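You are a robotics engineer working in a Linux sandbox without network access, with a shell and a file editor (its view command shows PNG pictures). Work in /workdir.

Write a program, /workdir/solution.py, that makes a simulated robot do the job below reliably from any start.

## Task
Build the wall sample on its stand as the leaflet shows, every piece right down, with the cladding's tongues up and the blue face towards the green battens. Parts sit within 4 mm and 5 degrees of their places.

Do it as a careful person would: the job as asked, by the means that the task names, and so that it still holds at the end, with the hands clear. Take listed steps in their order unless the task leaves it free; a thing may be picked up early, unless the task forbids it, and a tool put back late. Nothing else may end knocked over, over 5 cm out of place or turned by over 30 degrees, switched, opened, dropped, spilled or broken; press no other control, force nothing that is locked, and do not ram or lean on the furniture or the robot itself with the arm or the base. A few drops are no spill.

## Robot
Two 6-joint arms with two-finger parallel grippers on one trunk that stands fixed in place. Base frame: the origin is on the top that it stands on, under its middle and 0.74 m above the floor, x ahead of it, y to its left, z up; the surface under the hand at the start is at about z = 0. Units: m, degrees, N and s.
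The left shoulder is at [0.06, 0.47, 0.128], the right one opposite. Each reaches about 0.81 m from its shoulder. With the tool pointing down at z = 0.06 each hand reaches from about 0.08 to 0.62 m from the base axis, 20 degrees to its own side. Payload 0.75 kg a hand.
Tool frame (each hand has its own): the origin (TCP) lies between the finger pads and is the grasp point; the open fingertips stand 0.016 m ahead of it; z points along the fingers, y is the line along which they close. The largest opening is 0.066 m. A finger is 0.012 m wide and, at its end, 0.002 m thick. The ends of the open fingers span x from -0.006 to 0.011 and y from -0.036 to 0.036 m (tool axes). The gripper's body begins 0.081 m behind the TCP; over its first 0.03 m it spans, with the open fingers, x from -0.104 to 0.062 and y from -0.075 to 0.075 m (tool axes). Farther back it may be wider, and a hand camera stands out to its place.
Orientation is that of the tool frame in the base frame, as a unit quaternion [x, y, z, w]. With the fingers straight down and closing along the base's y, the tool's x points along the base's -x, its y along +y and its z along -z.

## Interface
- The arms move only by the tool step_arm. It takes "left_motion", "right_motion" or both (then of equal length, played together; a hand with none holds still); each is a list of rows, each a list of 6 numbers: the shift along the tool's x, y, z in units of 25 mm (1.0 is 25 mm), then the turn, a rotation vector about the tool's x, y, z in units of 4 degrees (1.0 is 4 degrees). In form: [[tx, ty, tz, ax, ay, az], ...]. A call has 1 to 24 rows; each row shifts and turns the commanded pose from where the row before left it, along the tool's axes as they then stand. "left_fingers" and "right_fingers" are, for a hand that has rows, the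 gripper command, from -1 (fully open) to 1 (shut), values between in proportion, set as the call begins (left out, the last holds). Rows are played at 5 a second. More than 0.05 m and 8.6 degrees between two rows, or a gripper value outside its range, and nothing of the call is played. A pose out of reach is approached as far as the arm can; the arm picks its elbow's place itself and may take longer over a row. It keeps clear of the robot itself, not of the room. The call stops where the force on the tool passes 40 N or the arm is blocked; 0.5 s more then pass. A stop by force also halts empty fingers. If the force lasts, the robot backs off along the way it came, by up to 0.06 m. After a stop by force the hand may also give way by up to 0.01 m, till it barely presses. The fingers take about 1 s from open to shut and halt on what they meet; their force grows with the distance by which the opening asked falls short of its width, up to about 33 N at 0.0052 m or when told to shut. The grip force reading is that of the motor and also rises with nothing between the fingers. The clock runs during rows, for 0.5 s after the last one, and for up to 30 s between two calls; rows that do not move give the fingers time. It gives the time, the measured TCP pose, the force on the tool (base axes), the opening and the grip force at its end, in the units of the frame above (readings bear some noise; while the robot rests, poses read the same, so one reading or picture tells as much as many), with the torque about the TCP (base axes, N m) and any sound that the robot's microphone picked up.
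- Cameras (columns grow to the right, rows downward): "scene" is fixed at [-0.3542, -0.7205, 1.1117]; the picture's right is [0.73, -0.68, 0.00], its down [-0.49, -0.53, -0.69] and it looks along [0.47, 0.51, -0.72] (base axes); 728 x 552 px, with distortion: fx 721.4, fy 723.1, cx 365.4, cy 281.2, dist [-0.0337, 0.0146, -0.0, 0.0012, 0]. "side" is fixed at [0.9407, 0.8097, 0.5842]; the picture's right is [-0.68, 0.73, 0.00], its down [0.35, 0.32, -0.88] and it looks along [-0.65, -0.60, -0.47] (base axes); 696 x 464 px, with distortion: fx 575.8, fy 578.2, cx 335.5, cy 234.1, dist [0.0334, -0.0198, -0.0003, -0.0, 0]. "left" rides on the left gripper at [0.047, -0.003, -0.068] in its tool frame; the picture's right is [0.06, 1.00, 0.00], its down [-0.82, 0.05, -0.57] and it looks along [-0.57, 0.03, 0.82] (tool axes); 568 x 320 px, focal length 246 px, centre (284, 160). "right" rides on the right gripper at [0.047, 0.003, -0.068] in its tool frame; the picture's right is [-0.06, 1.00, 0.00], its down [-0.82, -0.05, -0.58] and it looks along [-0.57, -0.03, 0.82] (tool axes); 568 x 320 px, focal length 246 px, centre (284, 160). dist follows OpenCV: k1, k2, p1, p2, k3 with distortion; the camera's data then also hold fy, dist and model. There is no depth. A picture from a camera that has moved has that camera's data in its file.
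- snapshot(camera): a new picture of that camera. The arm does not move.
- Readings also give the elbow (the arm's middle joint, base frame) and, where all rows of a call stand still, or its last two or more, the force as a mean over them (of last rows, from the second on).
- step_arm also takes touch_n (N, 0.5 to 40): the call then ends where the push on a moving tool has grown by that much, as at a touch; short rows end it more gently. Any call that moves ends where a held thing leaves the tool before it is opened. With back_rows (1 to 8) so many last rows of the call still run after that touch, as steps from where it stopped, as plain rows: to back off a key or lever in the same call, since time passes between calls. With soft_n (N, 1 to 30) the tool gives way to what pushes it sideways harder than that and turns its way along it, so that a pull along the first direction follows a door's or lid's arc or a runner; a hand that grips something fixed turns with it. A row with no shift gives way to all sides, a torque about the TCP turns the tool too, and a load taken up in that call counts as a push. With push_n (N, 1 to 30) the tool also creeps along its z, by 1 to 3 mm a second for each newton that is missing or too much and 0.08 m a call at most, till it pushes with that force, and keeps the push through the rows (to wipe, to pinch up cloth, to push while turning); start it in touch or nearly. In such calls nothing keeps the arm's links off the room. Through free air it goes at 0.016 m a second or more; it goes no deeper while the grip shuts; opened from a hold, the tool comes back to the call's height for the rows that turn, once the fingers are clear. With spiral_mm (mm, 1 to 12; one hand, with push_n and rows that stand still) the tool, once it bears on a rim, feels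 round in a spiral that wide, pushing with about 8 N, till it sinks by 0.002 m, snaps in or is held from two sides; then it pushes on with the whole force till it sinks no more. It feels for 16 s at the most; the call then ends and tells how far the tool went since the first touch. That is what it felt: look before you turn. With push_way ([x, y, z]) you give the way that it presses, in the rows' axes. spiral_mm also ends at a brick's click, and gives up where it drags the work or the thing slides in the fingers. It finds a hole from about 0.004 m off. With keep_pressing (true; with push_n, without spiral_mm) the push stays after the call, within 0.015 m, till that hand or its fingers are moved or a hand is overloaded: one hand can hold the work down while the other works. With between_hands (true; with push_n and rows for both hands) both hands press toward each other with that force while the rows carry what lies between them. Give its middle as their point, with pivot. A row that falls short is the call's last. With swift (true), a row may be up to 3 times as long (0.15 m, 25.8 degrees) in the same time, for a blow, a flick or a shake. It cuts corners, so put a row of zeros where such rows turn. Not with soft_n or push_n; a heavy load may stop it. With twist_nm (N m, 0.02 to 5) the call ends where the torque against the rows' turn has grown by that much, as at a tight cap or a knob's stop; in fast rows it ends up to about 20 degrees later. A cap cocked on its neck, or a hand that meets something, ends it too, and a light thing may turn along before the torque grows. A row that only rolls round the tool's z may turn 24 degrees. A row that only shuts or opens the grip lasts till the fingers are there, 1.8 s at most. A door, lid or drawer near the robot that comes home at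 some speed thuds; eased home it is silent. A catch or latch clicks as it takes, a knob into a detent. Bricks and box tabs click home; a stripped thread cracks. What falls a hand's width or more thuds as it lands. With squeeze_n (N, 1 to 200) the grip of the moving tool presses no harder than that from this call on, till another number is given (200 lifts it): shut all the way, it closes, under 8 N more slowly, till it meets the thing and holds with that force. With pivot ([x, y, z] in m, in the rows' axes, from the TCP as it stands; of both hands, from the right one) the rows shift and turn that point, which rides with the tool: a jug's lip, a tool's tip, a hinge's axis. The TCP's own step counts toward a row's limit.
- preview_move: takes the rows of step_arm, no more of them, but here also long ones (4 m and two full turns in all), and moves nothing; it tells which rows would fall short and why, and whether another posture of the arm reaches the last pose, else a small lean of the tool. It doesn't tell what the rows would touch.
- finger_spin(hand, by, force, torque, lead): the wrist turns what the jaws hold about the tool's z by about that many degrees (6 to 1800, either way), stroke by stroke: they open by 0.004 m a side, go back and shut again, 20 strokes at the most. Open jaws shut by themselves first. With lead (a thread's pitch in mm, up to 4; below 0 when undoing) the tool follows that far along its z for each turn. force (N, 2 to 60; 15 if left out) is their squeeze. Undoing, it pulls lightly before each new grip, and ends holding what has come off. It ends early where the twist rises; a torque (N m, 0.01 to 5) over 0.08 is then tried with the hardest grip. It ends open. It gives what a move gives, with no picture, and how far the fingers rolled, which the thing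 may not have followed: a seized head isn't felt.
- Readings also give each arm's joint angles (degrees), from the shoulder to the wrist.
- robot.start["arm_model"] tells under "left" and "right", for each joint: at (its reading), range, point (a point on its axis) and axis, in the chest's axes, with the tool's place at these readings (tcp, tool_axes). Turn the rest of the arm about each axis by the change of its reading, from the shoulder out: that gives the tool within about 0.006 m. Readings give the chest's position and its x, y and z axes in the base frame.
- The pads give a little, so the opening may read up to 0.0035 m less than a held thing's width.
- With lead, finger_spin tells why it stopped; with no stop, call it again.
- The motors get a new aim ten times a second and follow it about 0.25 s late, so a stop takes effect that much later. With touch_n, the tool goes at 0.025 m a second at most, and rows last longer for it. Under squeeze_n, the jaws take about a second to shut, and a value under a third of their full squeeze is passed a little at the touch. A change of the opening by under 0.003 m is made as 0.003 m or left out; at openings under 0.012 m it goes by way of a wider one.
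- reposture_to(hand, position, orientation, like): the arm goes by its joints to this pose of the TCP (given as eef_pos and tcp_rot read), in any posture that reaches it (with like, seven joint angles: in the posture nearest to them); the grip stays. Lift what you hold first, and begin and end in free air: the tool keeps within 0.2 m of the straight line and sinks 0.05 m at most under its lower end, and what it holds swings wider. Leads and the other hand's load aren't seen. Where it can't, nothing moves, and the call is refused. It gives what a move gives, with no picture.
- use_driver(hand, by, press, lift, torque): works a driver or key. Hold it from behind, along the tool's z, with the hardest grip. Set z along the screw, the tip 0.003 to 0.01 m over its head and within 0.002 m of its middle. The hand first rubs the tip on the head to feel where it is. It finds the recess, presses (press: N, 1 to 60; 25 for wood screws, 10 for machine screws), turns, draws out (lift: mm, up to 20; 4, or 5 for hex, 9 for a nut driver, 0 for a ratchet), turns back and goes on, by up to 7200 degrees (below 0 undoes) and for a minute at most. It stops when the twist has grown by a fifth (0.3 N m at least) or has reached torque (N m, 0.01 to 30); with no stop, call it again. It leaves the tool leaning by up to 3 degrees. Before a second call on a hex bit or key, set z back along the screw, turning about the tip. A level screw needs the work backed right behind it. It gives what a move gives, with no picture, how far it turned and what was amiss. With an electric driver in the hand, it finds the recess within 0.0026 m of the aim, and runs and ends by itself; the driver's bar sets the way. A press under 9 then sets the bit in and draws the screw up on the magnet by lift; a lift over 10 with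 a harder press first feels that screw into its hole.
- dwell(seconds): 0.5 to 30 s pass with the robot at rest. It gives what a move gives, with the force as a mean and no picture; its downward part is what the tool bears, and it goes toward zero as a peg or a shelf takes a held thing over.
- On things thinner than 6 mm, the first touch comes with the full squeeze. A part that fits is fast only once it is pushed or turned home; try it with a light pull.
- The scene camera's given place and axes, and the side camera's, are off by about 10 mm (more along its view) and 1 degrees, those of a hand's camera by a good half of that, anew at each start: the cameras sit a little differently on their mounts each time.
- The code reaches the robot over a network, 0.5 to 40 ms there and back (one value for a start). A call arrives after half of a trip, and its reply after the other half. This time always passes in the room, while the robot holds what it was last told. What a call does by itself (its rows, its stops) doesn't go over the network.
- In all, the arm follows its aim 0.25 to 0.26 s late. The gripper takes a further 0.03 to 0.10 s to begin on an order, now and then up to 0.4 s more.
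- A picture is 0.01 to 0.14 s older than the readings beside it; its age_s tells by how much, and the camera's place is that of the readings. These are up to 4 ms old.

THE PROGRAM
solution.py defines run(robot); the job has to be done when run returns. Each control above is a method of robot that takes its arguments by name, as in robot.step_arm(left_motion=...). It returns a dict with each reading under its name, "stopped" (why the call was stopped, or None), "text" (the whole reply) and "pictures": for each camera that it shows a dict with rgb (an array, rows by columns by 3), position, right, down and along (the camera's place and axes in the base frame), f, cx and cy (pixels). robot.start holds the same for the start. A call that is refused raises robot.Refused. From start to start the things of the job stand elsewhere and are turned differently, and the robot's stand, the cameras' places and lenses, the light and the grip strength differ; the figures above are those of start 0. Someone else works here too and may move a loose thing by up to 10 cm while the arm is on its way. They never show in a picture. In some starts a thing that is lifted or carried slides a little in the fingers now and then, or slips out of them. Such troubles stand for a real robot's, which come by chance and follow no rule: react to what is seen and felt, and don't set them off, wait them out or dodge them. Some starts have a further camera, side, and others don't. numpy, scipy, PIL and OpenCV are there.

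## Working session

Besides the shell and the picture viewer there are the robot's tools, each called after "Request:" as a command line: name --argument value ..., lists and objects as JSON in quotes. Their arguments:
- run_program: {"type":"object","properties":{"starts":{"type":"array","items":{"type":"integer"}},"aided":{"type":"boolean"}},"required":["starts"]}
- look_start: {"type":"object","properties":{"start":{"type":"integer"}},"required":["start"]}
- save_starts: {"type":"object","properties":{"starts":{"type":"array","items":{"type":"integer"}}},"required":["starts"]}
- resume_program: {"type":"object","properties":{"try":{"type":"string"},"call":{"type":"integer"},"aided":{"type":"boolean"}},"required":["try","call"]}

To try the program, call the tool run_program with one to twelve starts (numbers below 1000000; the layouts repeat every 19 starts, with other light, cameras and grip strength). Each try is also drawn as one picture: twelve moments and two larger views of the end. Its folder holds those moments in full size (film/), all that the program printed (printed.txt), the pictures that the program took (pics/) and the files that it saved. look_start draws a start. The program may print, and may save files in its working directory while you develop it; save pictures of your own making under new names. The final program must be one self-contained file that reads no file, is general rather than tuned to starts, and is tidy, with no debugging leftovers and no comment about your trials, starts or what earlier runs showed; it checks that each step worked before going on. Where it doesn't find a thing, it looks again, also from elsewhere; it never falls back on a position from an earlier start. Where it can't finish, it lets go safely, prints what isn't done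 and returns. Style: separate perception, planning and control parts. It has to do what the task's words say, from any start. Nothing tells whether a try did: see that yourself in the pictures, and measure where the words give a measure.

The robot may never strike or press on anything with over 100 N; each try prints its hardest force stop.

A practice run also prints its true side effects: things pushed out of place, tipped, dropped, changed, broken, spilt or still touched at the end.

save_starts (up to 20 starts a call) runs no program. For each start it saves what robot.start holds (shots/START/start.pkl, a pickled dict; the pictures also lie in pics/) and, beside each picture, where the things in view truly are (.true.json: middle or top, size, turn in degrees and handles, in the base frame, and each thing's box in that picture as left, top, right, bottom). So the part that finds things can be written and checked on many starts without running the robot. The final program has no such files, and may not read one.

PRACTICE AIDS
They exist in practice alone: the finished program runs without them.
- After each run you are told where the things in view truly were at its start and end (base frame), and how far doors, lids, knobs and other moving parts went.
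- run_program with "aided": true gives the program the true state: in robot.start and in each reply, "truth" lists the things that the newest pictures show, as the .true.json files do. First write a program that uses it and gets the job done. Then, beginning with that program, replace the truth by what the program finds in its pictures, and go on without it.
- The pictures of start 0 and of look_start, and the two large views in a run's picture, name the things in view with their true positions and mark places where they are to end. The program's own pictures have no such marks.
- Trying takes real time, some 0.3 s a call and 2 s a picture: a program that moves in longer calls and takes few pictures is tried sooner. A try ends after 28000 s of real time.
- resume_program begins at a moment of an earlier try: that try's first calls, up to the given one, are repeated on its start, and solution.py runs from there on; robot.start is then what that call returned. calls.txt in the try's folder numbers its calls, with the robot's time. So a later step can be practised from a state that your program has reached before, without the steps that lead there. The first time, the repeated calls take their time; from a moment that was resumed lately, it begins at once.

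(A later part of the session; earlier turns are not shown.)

```bash
cd /workdir; cat src/35_edges.py src/40_search.py
```

```text
# ---- Pictures and edges --------------------------------------------------------------

FINGER_OUTLINE = np.array([(x, y, z) for x0, x1, thick, z in ((-6.5, 8.5, 3, 17), (-23, 23, 19, -32), (-29, 29, 26, -50))
                           for x in (x0, x1) for y in (-0.3, thick)]) * MM
SAMPLE_SPACING = 8


class View:
    """A hand camera's picture, with the postures that both arms had when it was taken."""

    def __init__(self, picture, arm, other):
        self.arm, self.opening = arm, arm.opening
        self.q = joint_angles(arm.shoulder, camera_pose(picture) @ inverse(arm.nominal_mount))
        self.robot = Boxes.join([other.boxes().grown(0.003), other.foot(), arm.foot(), arm.links(), MAST])
        self.lens = np.array([[picture["f"], 0, picture["cx"] - 0.5],
                              [0, picture.get("fy", picture["f"]), picture["cy"] - 0.5], [0, 0, 1]])
        rgb = picture["rgb"]
        if "dist" in picture:
            rgb = cv2.undistort(rgb, self.lens, np.array(picture["dist"], float))
        self.image = cv2.GaussianBlur(rgb.astype(np.float32) / 255, (0, 0), 0.5)
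        self.refresh()

    def refresh(self):
        """Takes on the present calibration."""
        mount = self.arm.camera_mount()
        self.camera = self.arm.pose(self.q) @ mount
        covered = np.zeros(self.image.shape[:2], np.uint8)
        for side in (-1, 1):
            finger = (FINGER_OUTLINE + [0, self.opening / 2, 0]) * [1, side, 1]
            cv2.fillConvexPoly(covered, cv2.convexHull(self.pixels(transform(inverse(mount), finger)).astype(np.int32)), 1)
        self.usable = cv2.dilate(covered, np.ones((9, 9), np.uint8), borderType=cv2.BORDER_CONSTANT, borderValue=1) == 0

    def jacobian(self):
        result = self.arm.jacobian(self.q)
        result[:, self.arm.mount] = adjoint(self.arm.pose(self.q) @ self.arm.camera_mount())
        return result

    def pixels(self, local):
        return (local / np.maximum(local[:, 2:], 0.005)) @ self.lens[:2].T

    def locate(self, points, occluders):
        """Pixels of points in the base frame, and which of them are in plain sight."""
        pixels = self.pixels(transform(inverse(self.camera), points))
        columns, rows = np.clip(pixels.round(), 0, np.array(self.usable.shape[::-1]) - 1).astype(int).T
        seen = self.usable[rows, columns] & ((points - self.camera[:3, 3]) @ self.camera[:3, 2] > 0.02)
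        if seen.any():
            seen[seen] = ~Boxes.join([occluders, self.robot]).hide(self.camera[:3, 3], points[seen])
        return pixels, seen

    def share_seen(self, kind, pose, occluders):
        """How much of a thing is in sight, weighted by its nearness."""
        return self.locate(transform(pose, kind.skin), occluders)[1].mean() / norm(kind.centre(pose) - self.camera[:3, 3])

    def shades_at(self, points, occluders):
        pixels, seen = self.locate(points, occluders)
        columns, rows = pixels[seen].round().astype(int).T
        return shades(self.image[rows, columns]), seen

    def clear_of_robot(self):
        """The pixels that show neither fingers nor the rest of the robot."""
        covered = np.zeros(self.image.shape[:2], np.uint8)
        for corners in transform(inverse(self.camera), self.robot.corners()):
            if corners[:, 2].min() > 0.01:
                cv2.fillConvexPoly(covered, cv2.convexHull(self.pixels(corners).astype(np.int32)), 1)
        return self.usable & (covered == 0)


@dataclass
class EdgeSamples:
    """Short pieces of a thing's edges as a view should show them."""
    pixels: np.ndarray
    along: np.ndarray   # half of each piece, in pixels
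    normal: np.ndarray  # one step across it: a pixel, or more from so near that the model's flaws show
    slope: np.ndarray   # steps across the edge for a small motion of the thing, in its own axes
    weight: np.ndarray  # inverse variance of a piece that is found


def edge_samples(view, kind, pose, occluders):
    eye = transform(inverse(pose), view.camera[None, :3, 3])[0]
    rays = kind.edges - eye
    depth, focal = norm(rays), view.lens[0, 0]
    angle = norm(rays[:, 0] / depth[:, :1] - rays[:, 1] / depth[:, 1:])
    count = np.minimum(np.round(angle * focal / SAMPLE_SPACING), 40).astype(int)
    edge = np.repeat(np.arange(len(count)), count)
    share = (np.arange(len(edge)) - (np.cumsum(count) - count)[edge] + np.array([[0.15], [0.85]])) / count[edge]
    share = share * depth[edge, 0] / (share * depth[edge, 0] + (1 - share) * depth[edge, 1])
    ends = kind.edges[edge, 0] + share[..., None] * (kind.edges[edge, 1] - kind.edges[edge, 0])

    solid = Boxes.join([occluders, kind.core.at(pose)]).grown(-0.3 * MM)
    pixels, seen = view.locate(transform(pose, ends.reshape(-1, 3)), solid)
    seen = seen.reshape(2, -1).all(0)
    pixels, points, edge = pixels.reshape(2, -1, 2)[:, seen], ends.mean(0)[seen], edge[seen]
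    along, pixels = (pixels[1] - pixels[0]) / 2, pixels.mean(0)
    tangent = along / norm(along)[:, None]
    normal = tangent[:, ::-1] * [-1, 1]

    to_camera = inverse(view.camera) @ pose
    local = transform(to_camera, points)
    push = focal / local[:, 2:] * np.c_[normal, -(normal * local[:, :2]).sum(1) / local[:, 2]] @ to_camera[:3, :3]

    step = np.maximum(0.5 * MM * norm(push), 1)[:, None]
    push /= step
    across, lengthwise = (np.abs(axis @ pixels.T - (axis * pixels).sum(1)[:, None]) for axis in (normal / step, tangent))
    crowded = ((across < 2.5) & (lengthwise < 0.75 * SAMPLE_SPACING) & (np.abs(tangent @ tangent.T) > 0.9)
               & (edge[:, None] != edge)).any(1)
    shared = 0.2 ** 2 + (0.3 * MM * norm(push)) ** 2 + 0.6 ** 2 * crowded
    weight = 1 / (0.3 ** 2 + shared * np.bincount(edge, minlength=1)[edge])
    return EdgeSamples(pixels, along, normal * step, np.c_[push, np.cross(points, push)], weight)


def edge_peaks(image, samples, radius):
    """For each sample, the offsets across it at which the picture has its clearest edges, and their clarity."""
    steps = np.arange(-radius - 1, radius + 2)
    grid = (samples.pixels[:, None, None] + steps[:, None, None] * samples.normal[:, None, None]
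            + np.linspace(-1, 1, 5)[:, None] * samples.along[:, None, None]).astype(np.float32)
    profile = cv2.remap(image, grid.reshape(len(grid), -1, 2), None, cv2.INTER_LINEAR, borderMode=cv2.BORDER_REPLICATE)
    profile = np.ascontiguousarray(profile.reshape(len(grid), len(steps), 5, 3).transpose(2, 3, 0, 1)).mean(0)
    step = np.sqrt(np.square(profile[..., 2:] - profile[..., :-2]).sum(0))
    contrast = step / ((profile[..., 2:] + profile[..., :-2]).mean(0) / 2 + 0.15)
    before, after = np.roll(step, 1, 1), np.roll(step, -1, 1)
    peak = (step > before) & (step >= after)
    peak[:, [0, -1]] = False
    fraction = np.clip(0.5 * (after - before) / np.maximum(2 * step - after - before, 1e-6), -0.5, 0.5)
    clarity = peak * contrast ** 2 / (contrast ** 2 + 0.18 ** 2)
    clearest = np.arange(len(grid))[:, None], np.argsort(-clarity, 1)[:, :3 + radius // 4]
    return (steps[1:-1] + fraction)[clearest].astype(np.float32), clarity[clearest]


def nearest_peaks(offsets, clarity, expected, width):
    """The peak that best fits each expected offset (..., n), and how well it does."""
    merit = np.log(clarity + 1e-9) - np.square(offsets - expected[..., None].astype(np.float32)) / (2 * width ** 2)
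    best = merit.argmax(-1)
    return offsets[np.arange(len(offsets)), best], np.exp(np.take_along_axis(merit, best[..., None], -1)[..., 0])


def best_motion(slope, offsets, clarity, weight, rng):
    """The motion that lays most samples on edges, in units of the prior's spread."""
    radius = int(np.abs(offsets).max()) + 6
    reach = np.linalg.svd(slope, compute_uv=False) / np.sqrt(len(slope))
    tries = rng.normal(size=(int(min(40 * np.prod(np.maximum(reach / 1.2, 1)), 12000)), 6))
    tries[0] = 0
    if len(tries) > 40:
        some = np.arange(0, len(slope), 1 + len(slope) // 250)
        field = nearest_peaks(offsets[some], clarity[some], np.arange(-radius, radius + 1)[:, None], 2.2)[1]
        cells = np.clip(np.rint(tries @ slope[some].T).astype(int) + radius, 0, 2 * radius)
        tries = tries[np.argsort(0.5 * (tries ** 2).sum(1) - field[cells, np.arange(len(some))].sum(1))[:40]]
    motions = tries[:40 if reach[0] > 1.2 else 6]
    for width in (2.5, 1.8, 1.3, 1.0, 1.0):
        found, merit = nearest_peaks(offsets, clarity, motions @ slope.T, width)
        pull = (merit * weight / width ** 2)[..., None] * slope
        motions = np.linalg.solve(slope.T @ pull + np.eye(6), (found[:, None] @ pull).swapaxes(1, 2))[..., 0]
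    return motions[np.argmax(merit.sum(1) - (motions ** 2).sum(1))]


@dataclass
class Fit:
    """A pose that lays a thing's edges on those of pictures."""
    pose: np.ndarray
    count: int = 0                  # edge samples in sight
    quality: float = 0.0            # how well they lie on edges, from 0 to 1
    information: np.ndarray = None  # normal equations for a motion in the thing's own axes
    gradient: np.ndarray = None


def fit_pose(views, kind, expected, cov, occluders, rng):
    """Searches around the expected pose, as far as its covariance (in its own axes) allows."""
    values, axes = np.linalg.eigh(cov)
    root = axes * np.sqrt(np.maximum(values, 1e-12))
    pose = expected
    for scale in (1.0, 0.2, 0.0):
        sampled = [(view, edge_samples(view, kind, pose, occluders)) for view in views]
        sampled = [(view, samples) for view, samples in sampled if len(samples.weight)]
        if sum(len(samples.weight) for _, samples in sampled) < 8:
            return Fit(expected)
        slope = np.concatenate([samples.slope for _, samples in sampled])
        weight = np.concatenate([samples.weight for _, samples in sampled])
        radius = int(min(4 + 2.5 * scale * np.percentile(norm(slope @ root), 90), 44))
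        offsets, clarity = map(np.concatenate, zip(*[edge_peaks(view.image, samples, radius) for view, samples in sampled]))
        if scale == 1:
            pose = pose @ pose_of(root @ best_motion(slope @ root, offsets, clarity, weight, rng))
        elif scale:
            prior, motion = np.linalg.solve(root, vector_of(inverse(pose) @ expected)), np.zeros(6)
            for width in (2.0, 1.4, 1.0, 1.0):
                found, merit = nearest_peaks(offsets, clarity, slope @ root @ motion, width)
                pull = (merit * weight)[:, None] * slope @ root
                motion = np.linalg.solve(pull.T @ slope @ root + np.eye(6), pull.T @ found + prior)
            pose = pose @ pose_of(root @ motion)
    found, merit = nearest_peaks(offsets, clarity, np.zeros(len(weight)), 1.0)
    pull = (merit * weight)[:, None] * slope
    return Fit(pose, len(merit), merit.mean(), pull.T @ slope, pull.T @ found)


def relative_jacobian(view, body):
    """The body's motion against the camera, in the body's axes, for a change of each uncertain number."""
    return adjoint(inverse(body.pose())) @ (body.jacobian() - view.jacobian())


def absorb(belief, view, body, fit):
    """Iterated Kalman update with the pose that the fit gives the body relative to the camera."""
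    seen, prior = inverse(view.camera) @ fit.pose, belief.mean.copy()
    for _ in range(3):
        slope = relative_jacobian(view, body)
        camera = view.arm.pose(view.q) @ view.arm.camera_mount()
        miss = vector_of(inverse(camera @ seen) @ body.pose()) + slope @ (prior - belief.mean)
        gain = belief.cov @ slope.T @ np.linalg.inv(np.eye(6) + fit.information @ slope @ belief.cov @ slope.T)
        belief.mean = prior + gain @ (fit.gradient - fit.information @ miss)
    belief.cov -= gain @ fit.information @ slope @ belief.cov
    belief.cov = (belief.cov + belief.cov.T) / 2
    view.refresh()


# ---- Colours and the search for things -----------------------------------------------

# Warmth, greenness and brightness of each colour against the table's (logarithms): means, then spreads.
PALETTE = np.array([[0.00, 0.000, -0.05, 0.06, 0.03, 0.35], [0.08, -0.01, -0.80, 0.12, 0.04, 0.45],
                    [0.25, 0.005, -0.05, 0.11, 0.04, 0.90], [0.48, 0.020, -0.10, 0.20, 0.05, 0.90],
                    [0.80, 0.000, -0.50, 0.24, 0.05, 0.90], [0.66, 0.135, -0.25, 0.18, 0.05, 0.90],
                    [0.54, 0.145, -0.50, 0.22, 0.07, 0.90], [0.80, 0.060, -0.70, 0.18, 0.05, 1.00],
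                    [-0.84, -0.01, -0.65, 0.40, 0.10, 1.00]], np.float32)
CORNER, CELL, GRID = np.array([-0.1, -0.74]), 0.004, (215, 370)
LAYERS = np.array([6, 16, 28, 42, 60, 85, 108, 132, 150, 168, 195, 235]) * MM


def shades(rgb):
    red, green, blue = np.moveaxis(np.log(rgb + 0.02), -1, 0)
    return np.stack([red - blue, green - (red + blue) / 2, (red + green + blue) / 3], -1)


def table_shade(views):
    """The commonest shade in the places where these views should show the table."""
    points = np.mgrid[0:0.5:0.02, -0.6:0.6:0.02, 0:1].reshape(3, -1).T
    samples = np.concatenate([view.shades_at(points, MAST)[0] for view in views])
    centre = np.median(samples[samples[:, 0] < np.median(samples[:, 0])], 0)
    for _ in range(5):
        centre = np.median(samples[(np.abs(samples - centre) < [0.08, 0.04, 0.5]).all(1)], 0)
    return centre


def likeness(shade, colour):
    """From 0 to 1: how much shades, taken against the table's, look like a colour."""
    return np.exp(-0.5 * sum(np.square((shade[..., i] - PALETTE[colour, i]) / PALETTE[colour, 3 + i]) for i in range(3)))


def colour_match(views, kind, pose, occluders):
    """Of the thing's faces in sight: the number of points, their likeness to it, and the share of bare table."""
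    points, colours = transform(pose, kind.skin), kind.skin_colours
    solid = Boxes.join([occluders, kind.boxes.at(pose)])
    sampled = [view.shades_at(points, solid) for view in views]
    shade = np.concatenate([shade - view.arm.table_shade for view, (shade, _) in zip(views, sampled)])
    colours = np.concatenate([colours[seen] for _, seen in sampled])
    alike, count = likeness(shade, colours), max(len(shade), 1)
    return len(shade), alike.sum() / count, np.maximum(likeness(shade, TABLE) - alike, 0).sum() / count


class Volume:
    """For cells in layers over the table: how the pixels that they fall on look, as a mean over views."""

    def __init__(self, views):
        total = np.zeros((len(LAYERS), *GRID, len(PALETTE) + 1), np.float32)
        rows, columns = np.ogrid[:GRID[0], :GRID[1]]
        for view in views:
            shade = shades(cv2.blur(view.image, (2, 2))) - view.arm.table_shade
            sheet = np.dstack([likeness(shade, colour) for colour in range(len(PALETTE))] + [np.ones(shade.shape[:2], np.float32)])
            sheet[~view.clear_of_robot()] = 0
            for layer, height in enumerate(LAYERS):
                plane = inverse(view.camera)[:3] @ [[0, CELL, CORNER[0]], [CELL, 0, CORNER[1]], [0, 0, height], [0, 0, 1]]
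                warped = cv2.warpPerspective(sheet, view.lens @ plane, GRID[::-1], flags=cv2.INTER_NEAREST | cv2.WARP_INVERSE_MAP)
                warped[plane[2, 0] * columns + plane[2, 1] * rows + plane[2, 2] < 0.03] = 0
                total[layer] += warped
        mean = np.moveaxis(total[..., :-1] / (total[..., -1:] + 0.5), -1, 0)
        self.empty = np.minimum(mean[TABLE] / 0.6, 1)
        self.solid = np.ascontiguousarray(mean - 2 * mean[TABLE])

    def table_top(self):
        """The outline of the cells that show bare table."""
        bare = cv2.erode((self.empty[0] > 0.9).astype(np.uint8), np.ones((5, 5), np.uint8))
        count, labels, sizes, _ = cv2.connectedComponentsWithStats(bare)
        cells = np.argwhere(bare & (sizes[labels, cv2.CC_STAT_AREA] > 300))
        return cv2.convexHull((CORNER + cells * CELL).astype(np.float32))

    def take(self, boxes):
        """Marks the cells inside these boxes as explained."""
        corners = (boxes.corners().reshape(-1, 3)[:, :2] - CORNER) / CELL
        low, high = np.clip([corners.min(0), corners.max(0) + 1], 0, GRID).astype(int)
        layers, rows, columns = np.mgrid[:len(LAYERS), low[0]:high[0], low[1]:high[1]].reshape(3, -1)
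        inside = boxes.distance(np.c_[CORNER + np.c_[rows, columns] * CELL, LAYERS[layers]]) < 0
        self.solid[:, layers[inside], rows[inside], columns[inside]] = -0.5

    def candidates(self, kind, rest, area, rng):
        """Peaks (score, pose) within an outline for a thing lying this way: its colours inside, table around it."""
        boxes = kind.solid.at(rest)
        reach = int(norm(boxes.corners()[..., :2]).max() / CELL) + 6
        layers, count = (len(LAYERS), 80) if kind.grips else (3, 160)  # large things show best near the table
        cells = np.mgrid[:layers, -reach:reach + 1, -reach:reach + 1].reshape(3, -1)
        points = np.c_[cells[1] * CELL, cells[2] * CELL, LAYERS[cells[0]]]
        distances = np.array([boxes[[i]].distance(points) for i in range(len(boxes.halves))])
        colours, distance = kind.colours.take(distances.argmin(0), mode="clip"), distances.min(0)
        inside = rng.permutation(np.flatnonzero(distance < -0.001))[:count]
        around = rng.permutation(np.flatnonzero((distance > 0.004) & (distance < 0.016)))[:count]
        pad = ((0, 0), (reach, reach), (reach, reach))
        solid, empty = {c: np.pad(self.solid[c], pad) for c in kind.colours}, np.pad(self.empty, pad)
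        terms = ([(solid[colours[i]][cells[0, i]], 1 / len(inside)) for i in inside]
                 + [(empty[cells[0, i]], 0.6 / len(around)) for i in around])

        yaws = np.arange(0, np.pi if kind.same(HALF_TURN @ rest, rest) else 2 * np.pi, 7.5 * DEG)
        scores = np.zeros((len(yaws), *GRID), np.float32)
        for score, yaw in zip(scores, yaws):
            offsets = np.rint(transform(turn(Z, yaw), points[np.r_[inside, around]])[:, :2] / CELL).astype(int) + reach
            for (layer, weight), (row, column) in zip(terms, np.clip(offsets, 0, 2 * reach)):
                cv2.scaleAdd(layer[row:row + GRID[0], column:column + GRID[1]], weight, score, score)

        allowed = np.zeros(GRID, np.uint8)
        cv2.fillConvexPoly(allowed, ((area[:, 0] - CORNER) / CELL)[:, ::-1].astype(np.int32), 1)
        best = scores.max(0)
        spots = np.argwhere((best == maximum_filter(best, 13)) & (best * allowed > 0.2))
        found = []
        for spot in spots[np.argsort(-best[tuple(spots.T)])[:4]]:
            low = np.maximum(spot - 6, 0)
            near = scores[:, low[0]:spot[0] + 7, low[1]:spot[1] + 7]
            by_yaw = near.max((1, 2))
            while by_yaw.max() > best[tuple(spot)] - 0.12:
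                yaw = by_yaw.argmax()
                cell = low + np.unravel_index(near[yaw].argmax(), near.shape[1:])
                found.append((by_yaw[yaw], shift([*CORNER + cell * CELL, 0]) @ turn(Z, yaws[yaw]) @ rest))
                by_yaw[np.arange(yaw - 2, yaw + 3) % len(yaws)] = -1
        return found
```

```bash
cd /workdir; cat src/45_scene.py src/57_view.py src/55_route.py
```

```text
# ---- The scene -----------------------------------------------------------------------

LOOSE_PARTS = [INSULATION, PLATE] + [STUD] * 2 + [BATTEN] * 2 + [CLADDING] * 3
FLAT, LEANING, ASKEW = spread([4, 4, 0.3], [0.15, 0.15, 4]), spread([4, 4, 0.8], [2, 2, 4]), spread(4, 4)
NUDGE, CREEP = spread([7, 7, 1], [1, 1, 5]), spread([0.4, 0.4, 0], [0, 0, 0.15])
GRIPPED, SLIP, WOBBLE = spread([2, 0.7, 2], [0.7, 2, 0.7]), spread([6, 0.5, 6], [0.5, 7, 0.5]), spread([0.4, 0.2, 0.4], [0.15, 0.4, 0.15])
GOOD_FIT = 0.4


class Scene:
    """What is known of the arms and the things, kept up to date from the hand cameras."""

    def __init__(self, start):
        self.belief, self.rng = Belief(), np.random.default_rng(0)
        self.arms = {hand: ArmModel(start, hand, self.belief) for hand in HANDS}
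        self.bodies, self.lost = [], []
        self.missing = [STAND, LEAFLET, RACK, *SHEETS, *LOOSE_PARTS]
        self.table = None

    def other(self, arm):
        return self.arms["left" if arm.hand == "right" else "right"]

    def all_of(self, kind):
        return [body for body in self.bodies if body.kind is kind]

    def on(self, carrier):
        return [body for body in self.bodies if body.carrier is carrier]

    def things(self, *left_out):
        return Boxes.join([MAST] + [body.boxes() for body in self.bodies if body not in left_out and body.carrier not in self.lost])

    def obstacles(self, arm):
        other = self.other(arm)
        return Boxes.join([self.things(*self.on(arm)), other.boxes(), other.foot()])

    def carried(self, arm):
        """The hand and what it holds, in the tool's axes."""
        return Boxes.join([hand_boxes(arm.opening)] + [body.kind.boxes.at(body.on_carrier()) for body in self.on(arm)])

    def lose(self, body):
        body.put(body.pose(), FLAT)
        self.bodies.remove(body)
        self.lost.append(body)
        self.missing.append(body.kind)

    # Tracking

    def track(self, view, body, extra=None):
        """Fits a body in one view, within what is known of it and an extra spread."""
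        slope = relative_jacobian(view, body)
        cov = slope @ self.belief.cov @ slope.T
        if extra is not None:
            axes = adjoint(inverse(body.rest))
            cov = cov + axes * extra ** 2 @ axes.T
        return fit_pose([view], body.kind, body.pose(), cov, self.things(body), self.rng)

    def observe(self, view, bodies, may_move=False):
        """Refines the poses of these bodies; gives the quality of the fit for each one that should be in sight."""
        view.arm.moved_to(view.q)
        view.refresh()
        qualities = {}
        for body in bodies:
            fit = self.track(view, body)
            if fit.count < 15:
                continue
            if may_move:
                doubt = SLIP if isinstance(body.carrier, ArmModel) else NUDGE
                moved = self.track(view, body, doubt)
                if moved.quality > GOOD_FIT and moved.quality > fit.quality + 0.04 + 3 / fit.count:
                    body.loosen(2 * doubt)
                    fit = moved
            if fit.quality > GOOD_FIT:
                absorb(self.belief, view, body, fit)
            qualities[body] = fit.quality
        return qualities

    def is_gone(self, view, body):
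        count, _, bare = colour_match([view], body.kind, body.pose(), self.things(body))
        return count >= 10 and bare > 0.4

    def check_table(self, view):
        """Follows the things on the table, and counts those as missing that are plainly not where they were."""
        for body, quality in self.observe(view, self.on(None), may_move=True).items():
            if quality < GOOD_FIT and self.is_gone(view, body):
                self.lose(body)

    def likeliest(self, views, kind, pose, margin, *left_out):
        """This pose, or a lookalike of it that fits better by the margin."""
        merit = self.fit(views, kind, pose, spread(1, 1), *left_out)[0]
        for _ in range(3 if kind in LOOSE_PARTS else 0):
            rival = max((self.fit(views, kind, other, spread(5, 4), *left_out) for other in kind.lookalikes(pose)), key=lambda fit: fit[0])
            if rival[0] < merit + margin:
                break
            merit, pose = rival
        return pose

    def reconsider(self, view, body):
        """Tells from close by whether a loose body lies as was thought, and corrects it if not."""
        pose = self.likeliest([view], body.kind, body.pose(), 0.1, body)
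        if not np.allclose(pose, body.pose()):
            body.put(pose, LEANING)

    def find_released(self, views, body, pose):
        """Finds a body that was let go at this pose or somewhere above it; gives the merit of the fit."""
        for view in views:
            self.observe(view, [body.carrier], may_move=True)
        heights = np.arange(0, max(body.pose()[2, 3] - pose[2, 3], 0) + 0.004, 0.008)
        fits = [self.fit(views, body.kind, raised(height) @ pose, spread([1, 1.5, 3], 1.2), body) for height in heights]
        merit, found = max(fits, key=lambda fit: fit[0])
        body.put(found, spread(1, 0.7), body.carrier)
        for view in views:
            self.observe(view, [body])
        return merit

    # Finding

    def calibrate(self, views):
        """Finds the stand while the arms are still uncalibrated, and calibrates them on it."""
        for arm in self.arms.values():
            arm.table_shade = table_shade([view for view in views if view.arm is arm])
        volume = Volume(views)
        trials = []
        for _, pose in sorted(volume.candidates(STAND, UPRIGHT, volume.table_top(), self.rng), key=lambda c: -c[0])[:8]:
            stand = Body(STAND, self.belief, pose, FLAT * [3, 3, 1, 1, 1, 1.5])
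            known = self.belief.mean.copy(), self.belief.cov.copy()
            order = sorted(views, key=lambda view: -view.share_seen(STAND, pose, MAST))
            quality = sum(q for view in order[:4] for q in self.observe(view, [stand]).values() if q > GOOD_FIT)
            trials.append((quality, stand.pose()))
            self.belief.mean, self.belief.cov = known
            self.belief.drop(stand.slot)
        quality, pose = max(trials, key=lambda trial: trial[0], default=(0, None))
        if quality > 3 * GOOD_FIT:
            stand = self.add(STAND, pose, FLAT)
            for view in sorted(views, key=lambda view: -view.share_seen(STAND, pose, MAST)):
                self.observe(view, [stand])

    def search(self, views):
        """Looks for the missing things in these views, the large ones first, and refines those found."""
        for view in views:
            view.refresh()
        volume, before = Volume(views), list(self.bodies)
        if self.table is None:
            self.table = volume.table_top()
        for group in ([STAND, LEAFLET, RACK], SHEETS, LOOSE_PARTS):
            for thorough in (False, True):
                for body in self.bodies:
                    volume.take(body.boxes())
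                found = [(*self.fit(self.best_views(views, kind, pose), kind, pose, sigma), handicap, kind)
                         for kind in dict.fromkeys(group) if kind in self.missing
                         for pose, sigma, handicap in self.proposals(kind, volume, thorough)]
                for merit, pose, _, kind in sorted(found, key=lambda match: match[2] - match[0]):
                    needed = 0.15 if not kind.grips else 0.3 if thorough else 0.42
                    clear = kind.boxes.at(pose).gap(self.things(*self.all_of(RACK))) > -0.006
                    if kind in self.missing and merit > needed and clear:
                        self.add(kind, *self.settled(kind, pose, views))
        for view in views:
            self.observe(view, [body for body in self.bodies if body not in before])

    def proposals(self, kind, volume, thorough):
        """(pose, spread, handicap) for the likely places of a thing; a thorough search has it propped up as well."""
        peaks = [peak for rest in kind.rests for peak in volume.candidates(kind, rest, self.table, self.rng)]
        if kind is LEAFLET:
            peaks = [(score, pose) for score, pose in peaks if pose[:2, 1] @ pose[:2, 3] > 0]
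        peaks.sort(key=lambda peak: -peak[0])
        yaw = np.clip(0.6 / norm(kind.boxes.halves[0]), 2.5, 9)
        for score, pose in peaks[:12 * self.missing.count(kind)]:
            handicap = 0 if kind.grips else peaks[0][0] - score
            if score > peaks[0][0] - 0.35:
                yield pose, spread([5, 5, 2], [2, 2, yaw]) if kind.grips else spread([7, 7, 1], [0.3, 0.3, yaw]), handicap
                if thorough and kind.grips:
                    yield from ((propped, spread(7, [5, 5, 8]), 0.02) for propped in kind.propped(pose))
        stances = (UPRIGHT, HALF_TURN, turn(Y, 0.13), turn(Y, -0.13))
        places = [slot @ stance for slot in RACK_SLOTS for stance in stances] if kind in SHEETS else RACK_POCKETS if kind is BATTEN else []
        for rack in self.all_of(RACK):
            yield from ((rack.pose() @ place, spread([2, 2, 0.5], 1), 0) for place in places)

    def best_views(self, views, kind, pose):
        things = self.things()
        return sorted(views, key=lambda view: -view.share_seen(kind, pose, things))[:6]

    def fit(self, views, kind, pose, sigma, *left_out):
        """The pose near this one that fits the edges best, with its merit by edges and colours."""
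        axes, things = adjoint(inverse(pose) @ kind.footing(pose)), self.things(*left_out)
        fit = fit_pose(views, kind, pose, axes * sigma ** 2 @ axes.T, things, self.rng)
        _, alike, bare = colour_match(views, kind, fit.pose, things)
        return fit.quality * np.sqrt(alike) * min(1.2 - 2.5 * bare, 1) * min(fit.count / 60, 1), fit.pose

    def settled(self, kind, pose, views):
        """The pose and its spread: flat on the table, unless the views show it leaning or lying on something."""
        views, things = self.best_views(views, kind, pose), self.things()
        pose = self.likeliest(views, kind, pose, 0.02)
        merit, flat = self.fit(views, kind, kind.levelled(pose)[0], FLAT)
        choices = [(merit + 0.04 * (kind.boxes.at(flat).gap(things) > -0.004), kind.levelled(flat)[0], FLAT)]
        if kind.grips:
            bottom = kind.boxes.at(pose).bottom()
            for ground, sigma in ((0, LEANING), (RACK_FLOOR, LEANING), (max(bottom, RACK_FLOOR), ASKEW)):
                merit, found = self.fit(views, kind, raised(ground - bottom) @ pose, sigma)
                if kind.boxes.at(found).bottom() > -0.004:
                    choices.append((merit - 0.03 * (sigma is ASKEW), found, sigma))
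        return max(choices, key=lambda choice: choice[0])[1:]

    def add(self, kind, pose, sigma):
        body = next((body for body in self.lost if body.kind is kind), None) or Body(kind, self.belief, pose, sigma)
        body.put(pose, sigma)
        self.lost = [other for other in self.lost if other is not body]
        self.missing.remove(kind)
        self.bodies.append(body)
        return body


# ---- Viewpoints ----------------------------------------------------------------------

# Postures of the right arm, mirrored for the left: out of the way, and looking over the table from all sides.
PARKED = np.array([-20, -35, 95, 0, 115, 0]) * DEG
SURVEY = np.array([[-32, 0, 66, 41, 120, 99], [-35, -39, 96, -22, 105, -98], [-23, 1, 52, -13, 118, -99],
                   [-15, -11, 78, -1, 117, -81], [9, 8, 55, 14, 112, -84], [45, 19, 41, 14, 119, -83],
                   [58, -25, 94, -16, 108, -48], [68, -38, 88, 24, 105, 65], [71, -21, 72, 26, 105, 90],
                   [66, -18, 88, -18, 111, 90], [70, 2, 59, 3, 98, 99], [51, 20, 44, 39, 96, 93],
                   [52, -10, 77, 3, 118, 88], [28, -3, 73, -14, 117, 82]]) * DEG
SURVEY_HEIGHT = 0.29


def imagined(view, q):
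    """The view as it would be in another posture, without its picture."""
    other = copy(view)
    other.q = q
    other.refresh()
    return other


def survey_near(views, spots, things, count):
    """(arm, posture) for those survey postures that show most of the table around these spots."""
    points = (np.array(spots)[:, None] * [1, 1, 0] + np.mgrid[-0.1:0.11:0.05, -0.1:0.11:0.05, 0.03:1].reshape(3, -1).T).reshape(-1, 3)
    options = [imagined(view, q) for view in views for q in mirrored(view.arm.hand, SURVEY)]
    merit = [(view.locate(points, things)[1] / norm(points - view.camera[:3, 3])).sum() for view in options]
    return [(options[i].arm, options[i].q) for i in sorted(np.argsort(merit)[-count:])]


def postures_facing(arm, target, obstacles, rng, count=3000):
    """Random postures, clear of the obstacles, in which the arm's camera faces the target; the nearest come first."""
    distance = np.sort(rng.uniform(0.2, 0.6, count))
    azimuth, pitch, roll = rng.uniform([-180, 95, -180], [180, 170, 180], (count, 3)).T * DEG
    cameras = shift(target) @ turn(Z, azimuth) @ turn(Y, pitch) @ raised(-distance) @ turn(Z, roll) @ turn(X, -8 * DEG)
    q = arm.solve(cameras @ inverse(arm.camera_mount()))
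    q = q[(arm.slack(q) > 3 * DEG) & (np.abs(q[:, 3]) < 100 * DEG)]
    return q[(clearance(arm, q, hand_boxes(FULL_OPENING), obstacles) > 0.04) & (hand_boxes(FULL_OPENING).at(arm.pose(q)).bottom() > 0.16)]


def expected_error(view, part, pose, stand, occluders):
    """How uncertain the view would leave the underside of a part at this pose against the stand."""
    cov = np.zeros((6, 6))
    for kind, at, hidden_by in ((part, pose, stand.boxes()), (STAND, stand.pose(), part.boxes.at(pose))):
        samples = edge_samples(view, kind, at, Boxes.join([occluders, hidden_by]))
        axes = adjoint(inverse(pose) @ at)
        cov += axes @ np.linalg.inv(samples.slope.T * samples.weight @ samples.slope + np.diag(spread(3, 2) ** -2)) @ axes.T
    return np.sqrt(np.diag(cov) @ np.square([1, 1, 0.5, 0.04, 0.03, part.boxes.halves[0, Y]]))


def viewpoints(scene, view, body, pose, swept):
    """Postures for the view's arm to watch the body arrive at pose, best first; swept is what the other arm takes up."""
    stand = scene.all_of(STAND)[0]
    target = (body.kind.centre(pose) + STAND.centre(stand.pose()) + [0, 0, 0.05]) / 2
    options = postures_facing(view.arm, target, Boxes.join([scene.things(), swept]), scene.rng)
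    options = np.r_[options[:30], options[30::1 + len(options) // 30]]
    occluders = Boxes.join([scene.things(body, stand), swept])
    return options[np.argsort([expected_error(imagined(view, q), body.kind, pose, stand, occluders) for q in options])]


# ---- Routes --------------------------------------------------------------------------

HAND_POINTS = np.array([[0, 0, 0.016], [-0.1, 0, -0.1], [0, 0.075, -0.08], [0, -0.075, -0.08]])


def clearance(arm, q, carried, obstacles, enough=0.06):
    """Least distance of the arm in postures q (n, 6), with the boxes that its tool carries, from anything."""
    frames = arm.frames(q)
    placed = carried.at(frames[-1])
    least = np.minimum.reduce([placed.bottom(), placed.gap(Boxes.join([obstacles, arm.foot()]), enough),
                               arm.links(q).gap(obstacles, enough)])
    outer = carried[carried.poses[:, 2, 3] > -0.15]
    folded = np.minimum(outer.at(inverse(frames[1]) @ frames[-1]).gap(UPPER_ARM, 0.03) - 0.012,
                        outer.at(inverse(frames[3]) @ frames[-1]).gap(LOWER_ARM, 0.03) - 0.004)
    return np.where(folded < 0, np.minimum(least, folded), least)


def travel(arm, a, b):
    """How far the hand's farthest-moving point goes between postures."""
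    return norm(transform(arm.pose(a), HAND_POINTS) - transform(arm.pose(b), HAND_POINTS)).max(-1)


def rise(arm, tool, carried, obstacles, wanted):
    """How far the tool has to back off for the wanted clearance, or for the most that is within reach."""
    distances = np.arange(0, 0.2, 0.005)
    q = arm.solve(backed_off(tool, distances))
    gaps = np.minimum(clearance(arm, q, carried, obstacles), wanted)
    slack, jump = arm.slack(q), np.abs(np.diff(q, axis=0, prepend=q[:1])).max(1)
    passable = (slack > min(slack[0], DEG) - 0.1 * DEG) & (gaps > min(gaps[0], 0.003) - 0.004) & (jump < 12 * DEG)
    return distances[np.argmax(np.where(np.logical_and.accumulate(passable), gaps + 1e-3 * distances * (gaps < wanted), -1))]


def postures_between(arm, start, goal, rng, count=16):
    """Random postures along the way, most of them raised."""
    vias = start + np.clip(rng.uniform(-0.4, 1.4, (count, 1)), 0, 1) * (goal - start)
    change = rng.normal([0, -18, 0, 0, 0, 0], [9, 16, 14, 8, 6, 8], (count, 6)) * DEG * rng.uniform(0.15, 1.3, (count, 1))
    change[:, 4] -= change[:, 1] + change[:, 2]
    return np.clip(vias + change, *arm.range)


def postures_near(arm, q, rng, count=40):
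    """Random postures that lead out of a tight spot, mostly upward and within the plane of the pads."""
    size = rng.uniform(0.3, 1.5, (count, 1))
    motions = rng.normal(0, spread([90, 15, 20], [10, 18, 6]) * size)
    near = arm.solve(raised(size[:, 0] * rng.uniform(0, 0.14, count)) @ arm.pose(q) @ [pose_of(motion) for motion in motions])
    return near[(arm.slack(near) > 0) & (np.abs(near - q).max(1) < 70 * DEG)][:count // 4]


def route(arm, start, goal, carried, obstacles, rng, floor=0.0):
    """Postures that lead from start to goal in straight joint moves, as high and wide of things as can be.

    The clearance that is asked for tapers to what the two ends themselves have.
    """
    ends = np.array([start, goal])
    end_gap = clearance(arm, ends, carried, obstacles)
    end_height = carried.at(arm.pose(ends)).bottom()
    for margin, height, taper, rounds in ((0.04, 0.2, 0.2, 3), (0.028, 0, 0.1, 10), (0.018, 0, 0.05, 25), (0.01, 0, 0.02, 50)):
        def free(q):
            away = travel(arm, q[:, None], ends)
            high = carried.at(arm.pose(q)).bottom() >= np.minimum(max(height, floor), (end_height + 2 * taper * away).min(1)) - 0.004
            return high & (clearance(arm, q, carried, obstacles, margin) >= np.minimum(margin, (end_gap + taper * away).min(1)) - 0.002)

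        def is_open(a, b):
            line = np.linspace(a, b, int(sweep(a, b) / margin * 1.5) + 4)
            return free(line[2::5]).all() and free(line).all()

        def targets():
            q = np.concatenate([postures_between(arm, start, goal, rng), *[postures_near(arm, end, rng) for end in ends]])
            return rng.permutation(q[free(q)])[:10]

        if is_open(start, goal):
            return ends[1:]
        path = join_trees(ends, targets, free, is_open, margin, rounds, rng)
        if path is not None:
            for _ in range(4):
                path = shortened(path[::-1], is_open)
            return path[1:]
    return None


def sweep(a, b):
    """A bound on how far the arm or its load moves between postures."""
    return norm((b - a) * [0.6, 0.6, 0.5, 0.35, 0.35, 0.15])


def join_trees(ends, targets, free, is_open, spacing, rounds, rng):
    """Grows a tree of free postures from each end, towards random targets and each other, until they meet."""
    trees = [[[end]] for end in ends]  # each node is kept as the way that leads to it
    for _ in range(rounds):
        aims = targets()
        for tree, other in (trees, trees[::-1]):
            nodes, goals = np.array([way[-1] for way in tree]), np.r_[aims, [way[-1] for way in other[-3:]]]
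            parents = sweep(nodes[:, None], goals).argmin(0)
            reach = np.minimum(1, 10 * spacing / (sweep(nodes[parents], goals) + 1e-9))[:, None]
            lines = nodes[parents] + np.linspace(0.1, 1, 10)[:, None, None] * reach * (goals - nodes[parents])
            steps = np.logical_and.accumulate(free(lines.reshape(-1, 6)).reshape(10, -1)).sum(0)
            tree += [tree[parent] + [lines[count - 1 - (count < 10), i]] for i, (parent, count) in enumerate(zip(parents, steps)) if count > 1]
        apart = sweep(np.array([way[-1] for way in trees[0]])[:, None], np.array([way[-1] for way in trees[1]]))
        for pair in rng.permutation(np.argsort(apart, axis=None)[:40])[:6]:
            out, back = (tree[i] for tree, i in zip(trees, np.unravel_index(pair, apart.shape)))
            if is_open(out[-1], back[-1]):
                return np.array(out + back[::-1])
    return None


def shortened(path, is_open):
    """The path with its corners cut wherever that is free."""
    path = np.concatenate([np.linspace(a, b, int(sweep(a, b) / 0.12) + 2)[:-1] for a, b in zip(path, path[1:])] + [path[-1:]])
    corners = [0]
    while corners[-1] < len(path) - 1:
        here = corners[-1]
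        corners.append(next(i for i in range(len(path) - 1, here, -1) if i == here + 1 or is_open(path[here], path[i])))
    return path[corners]
```

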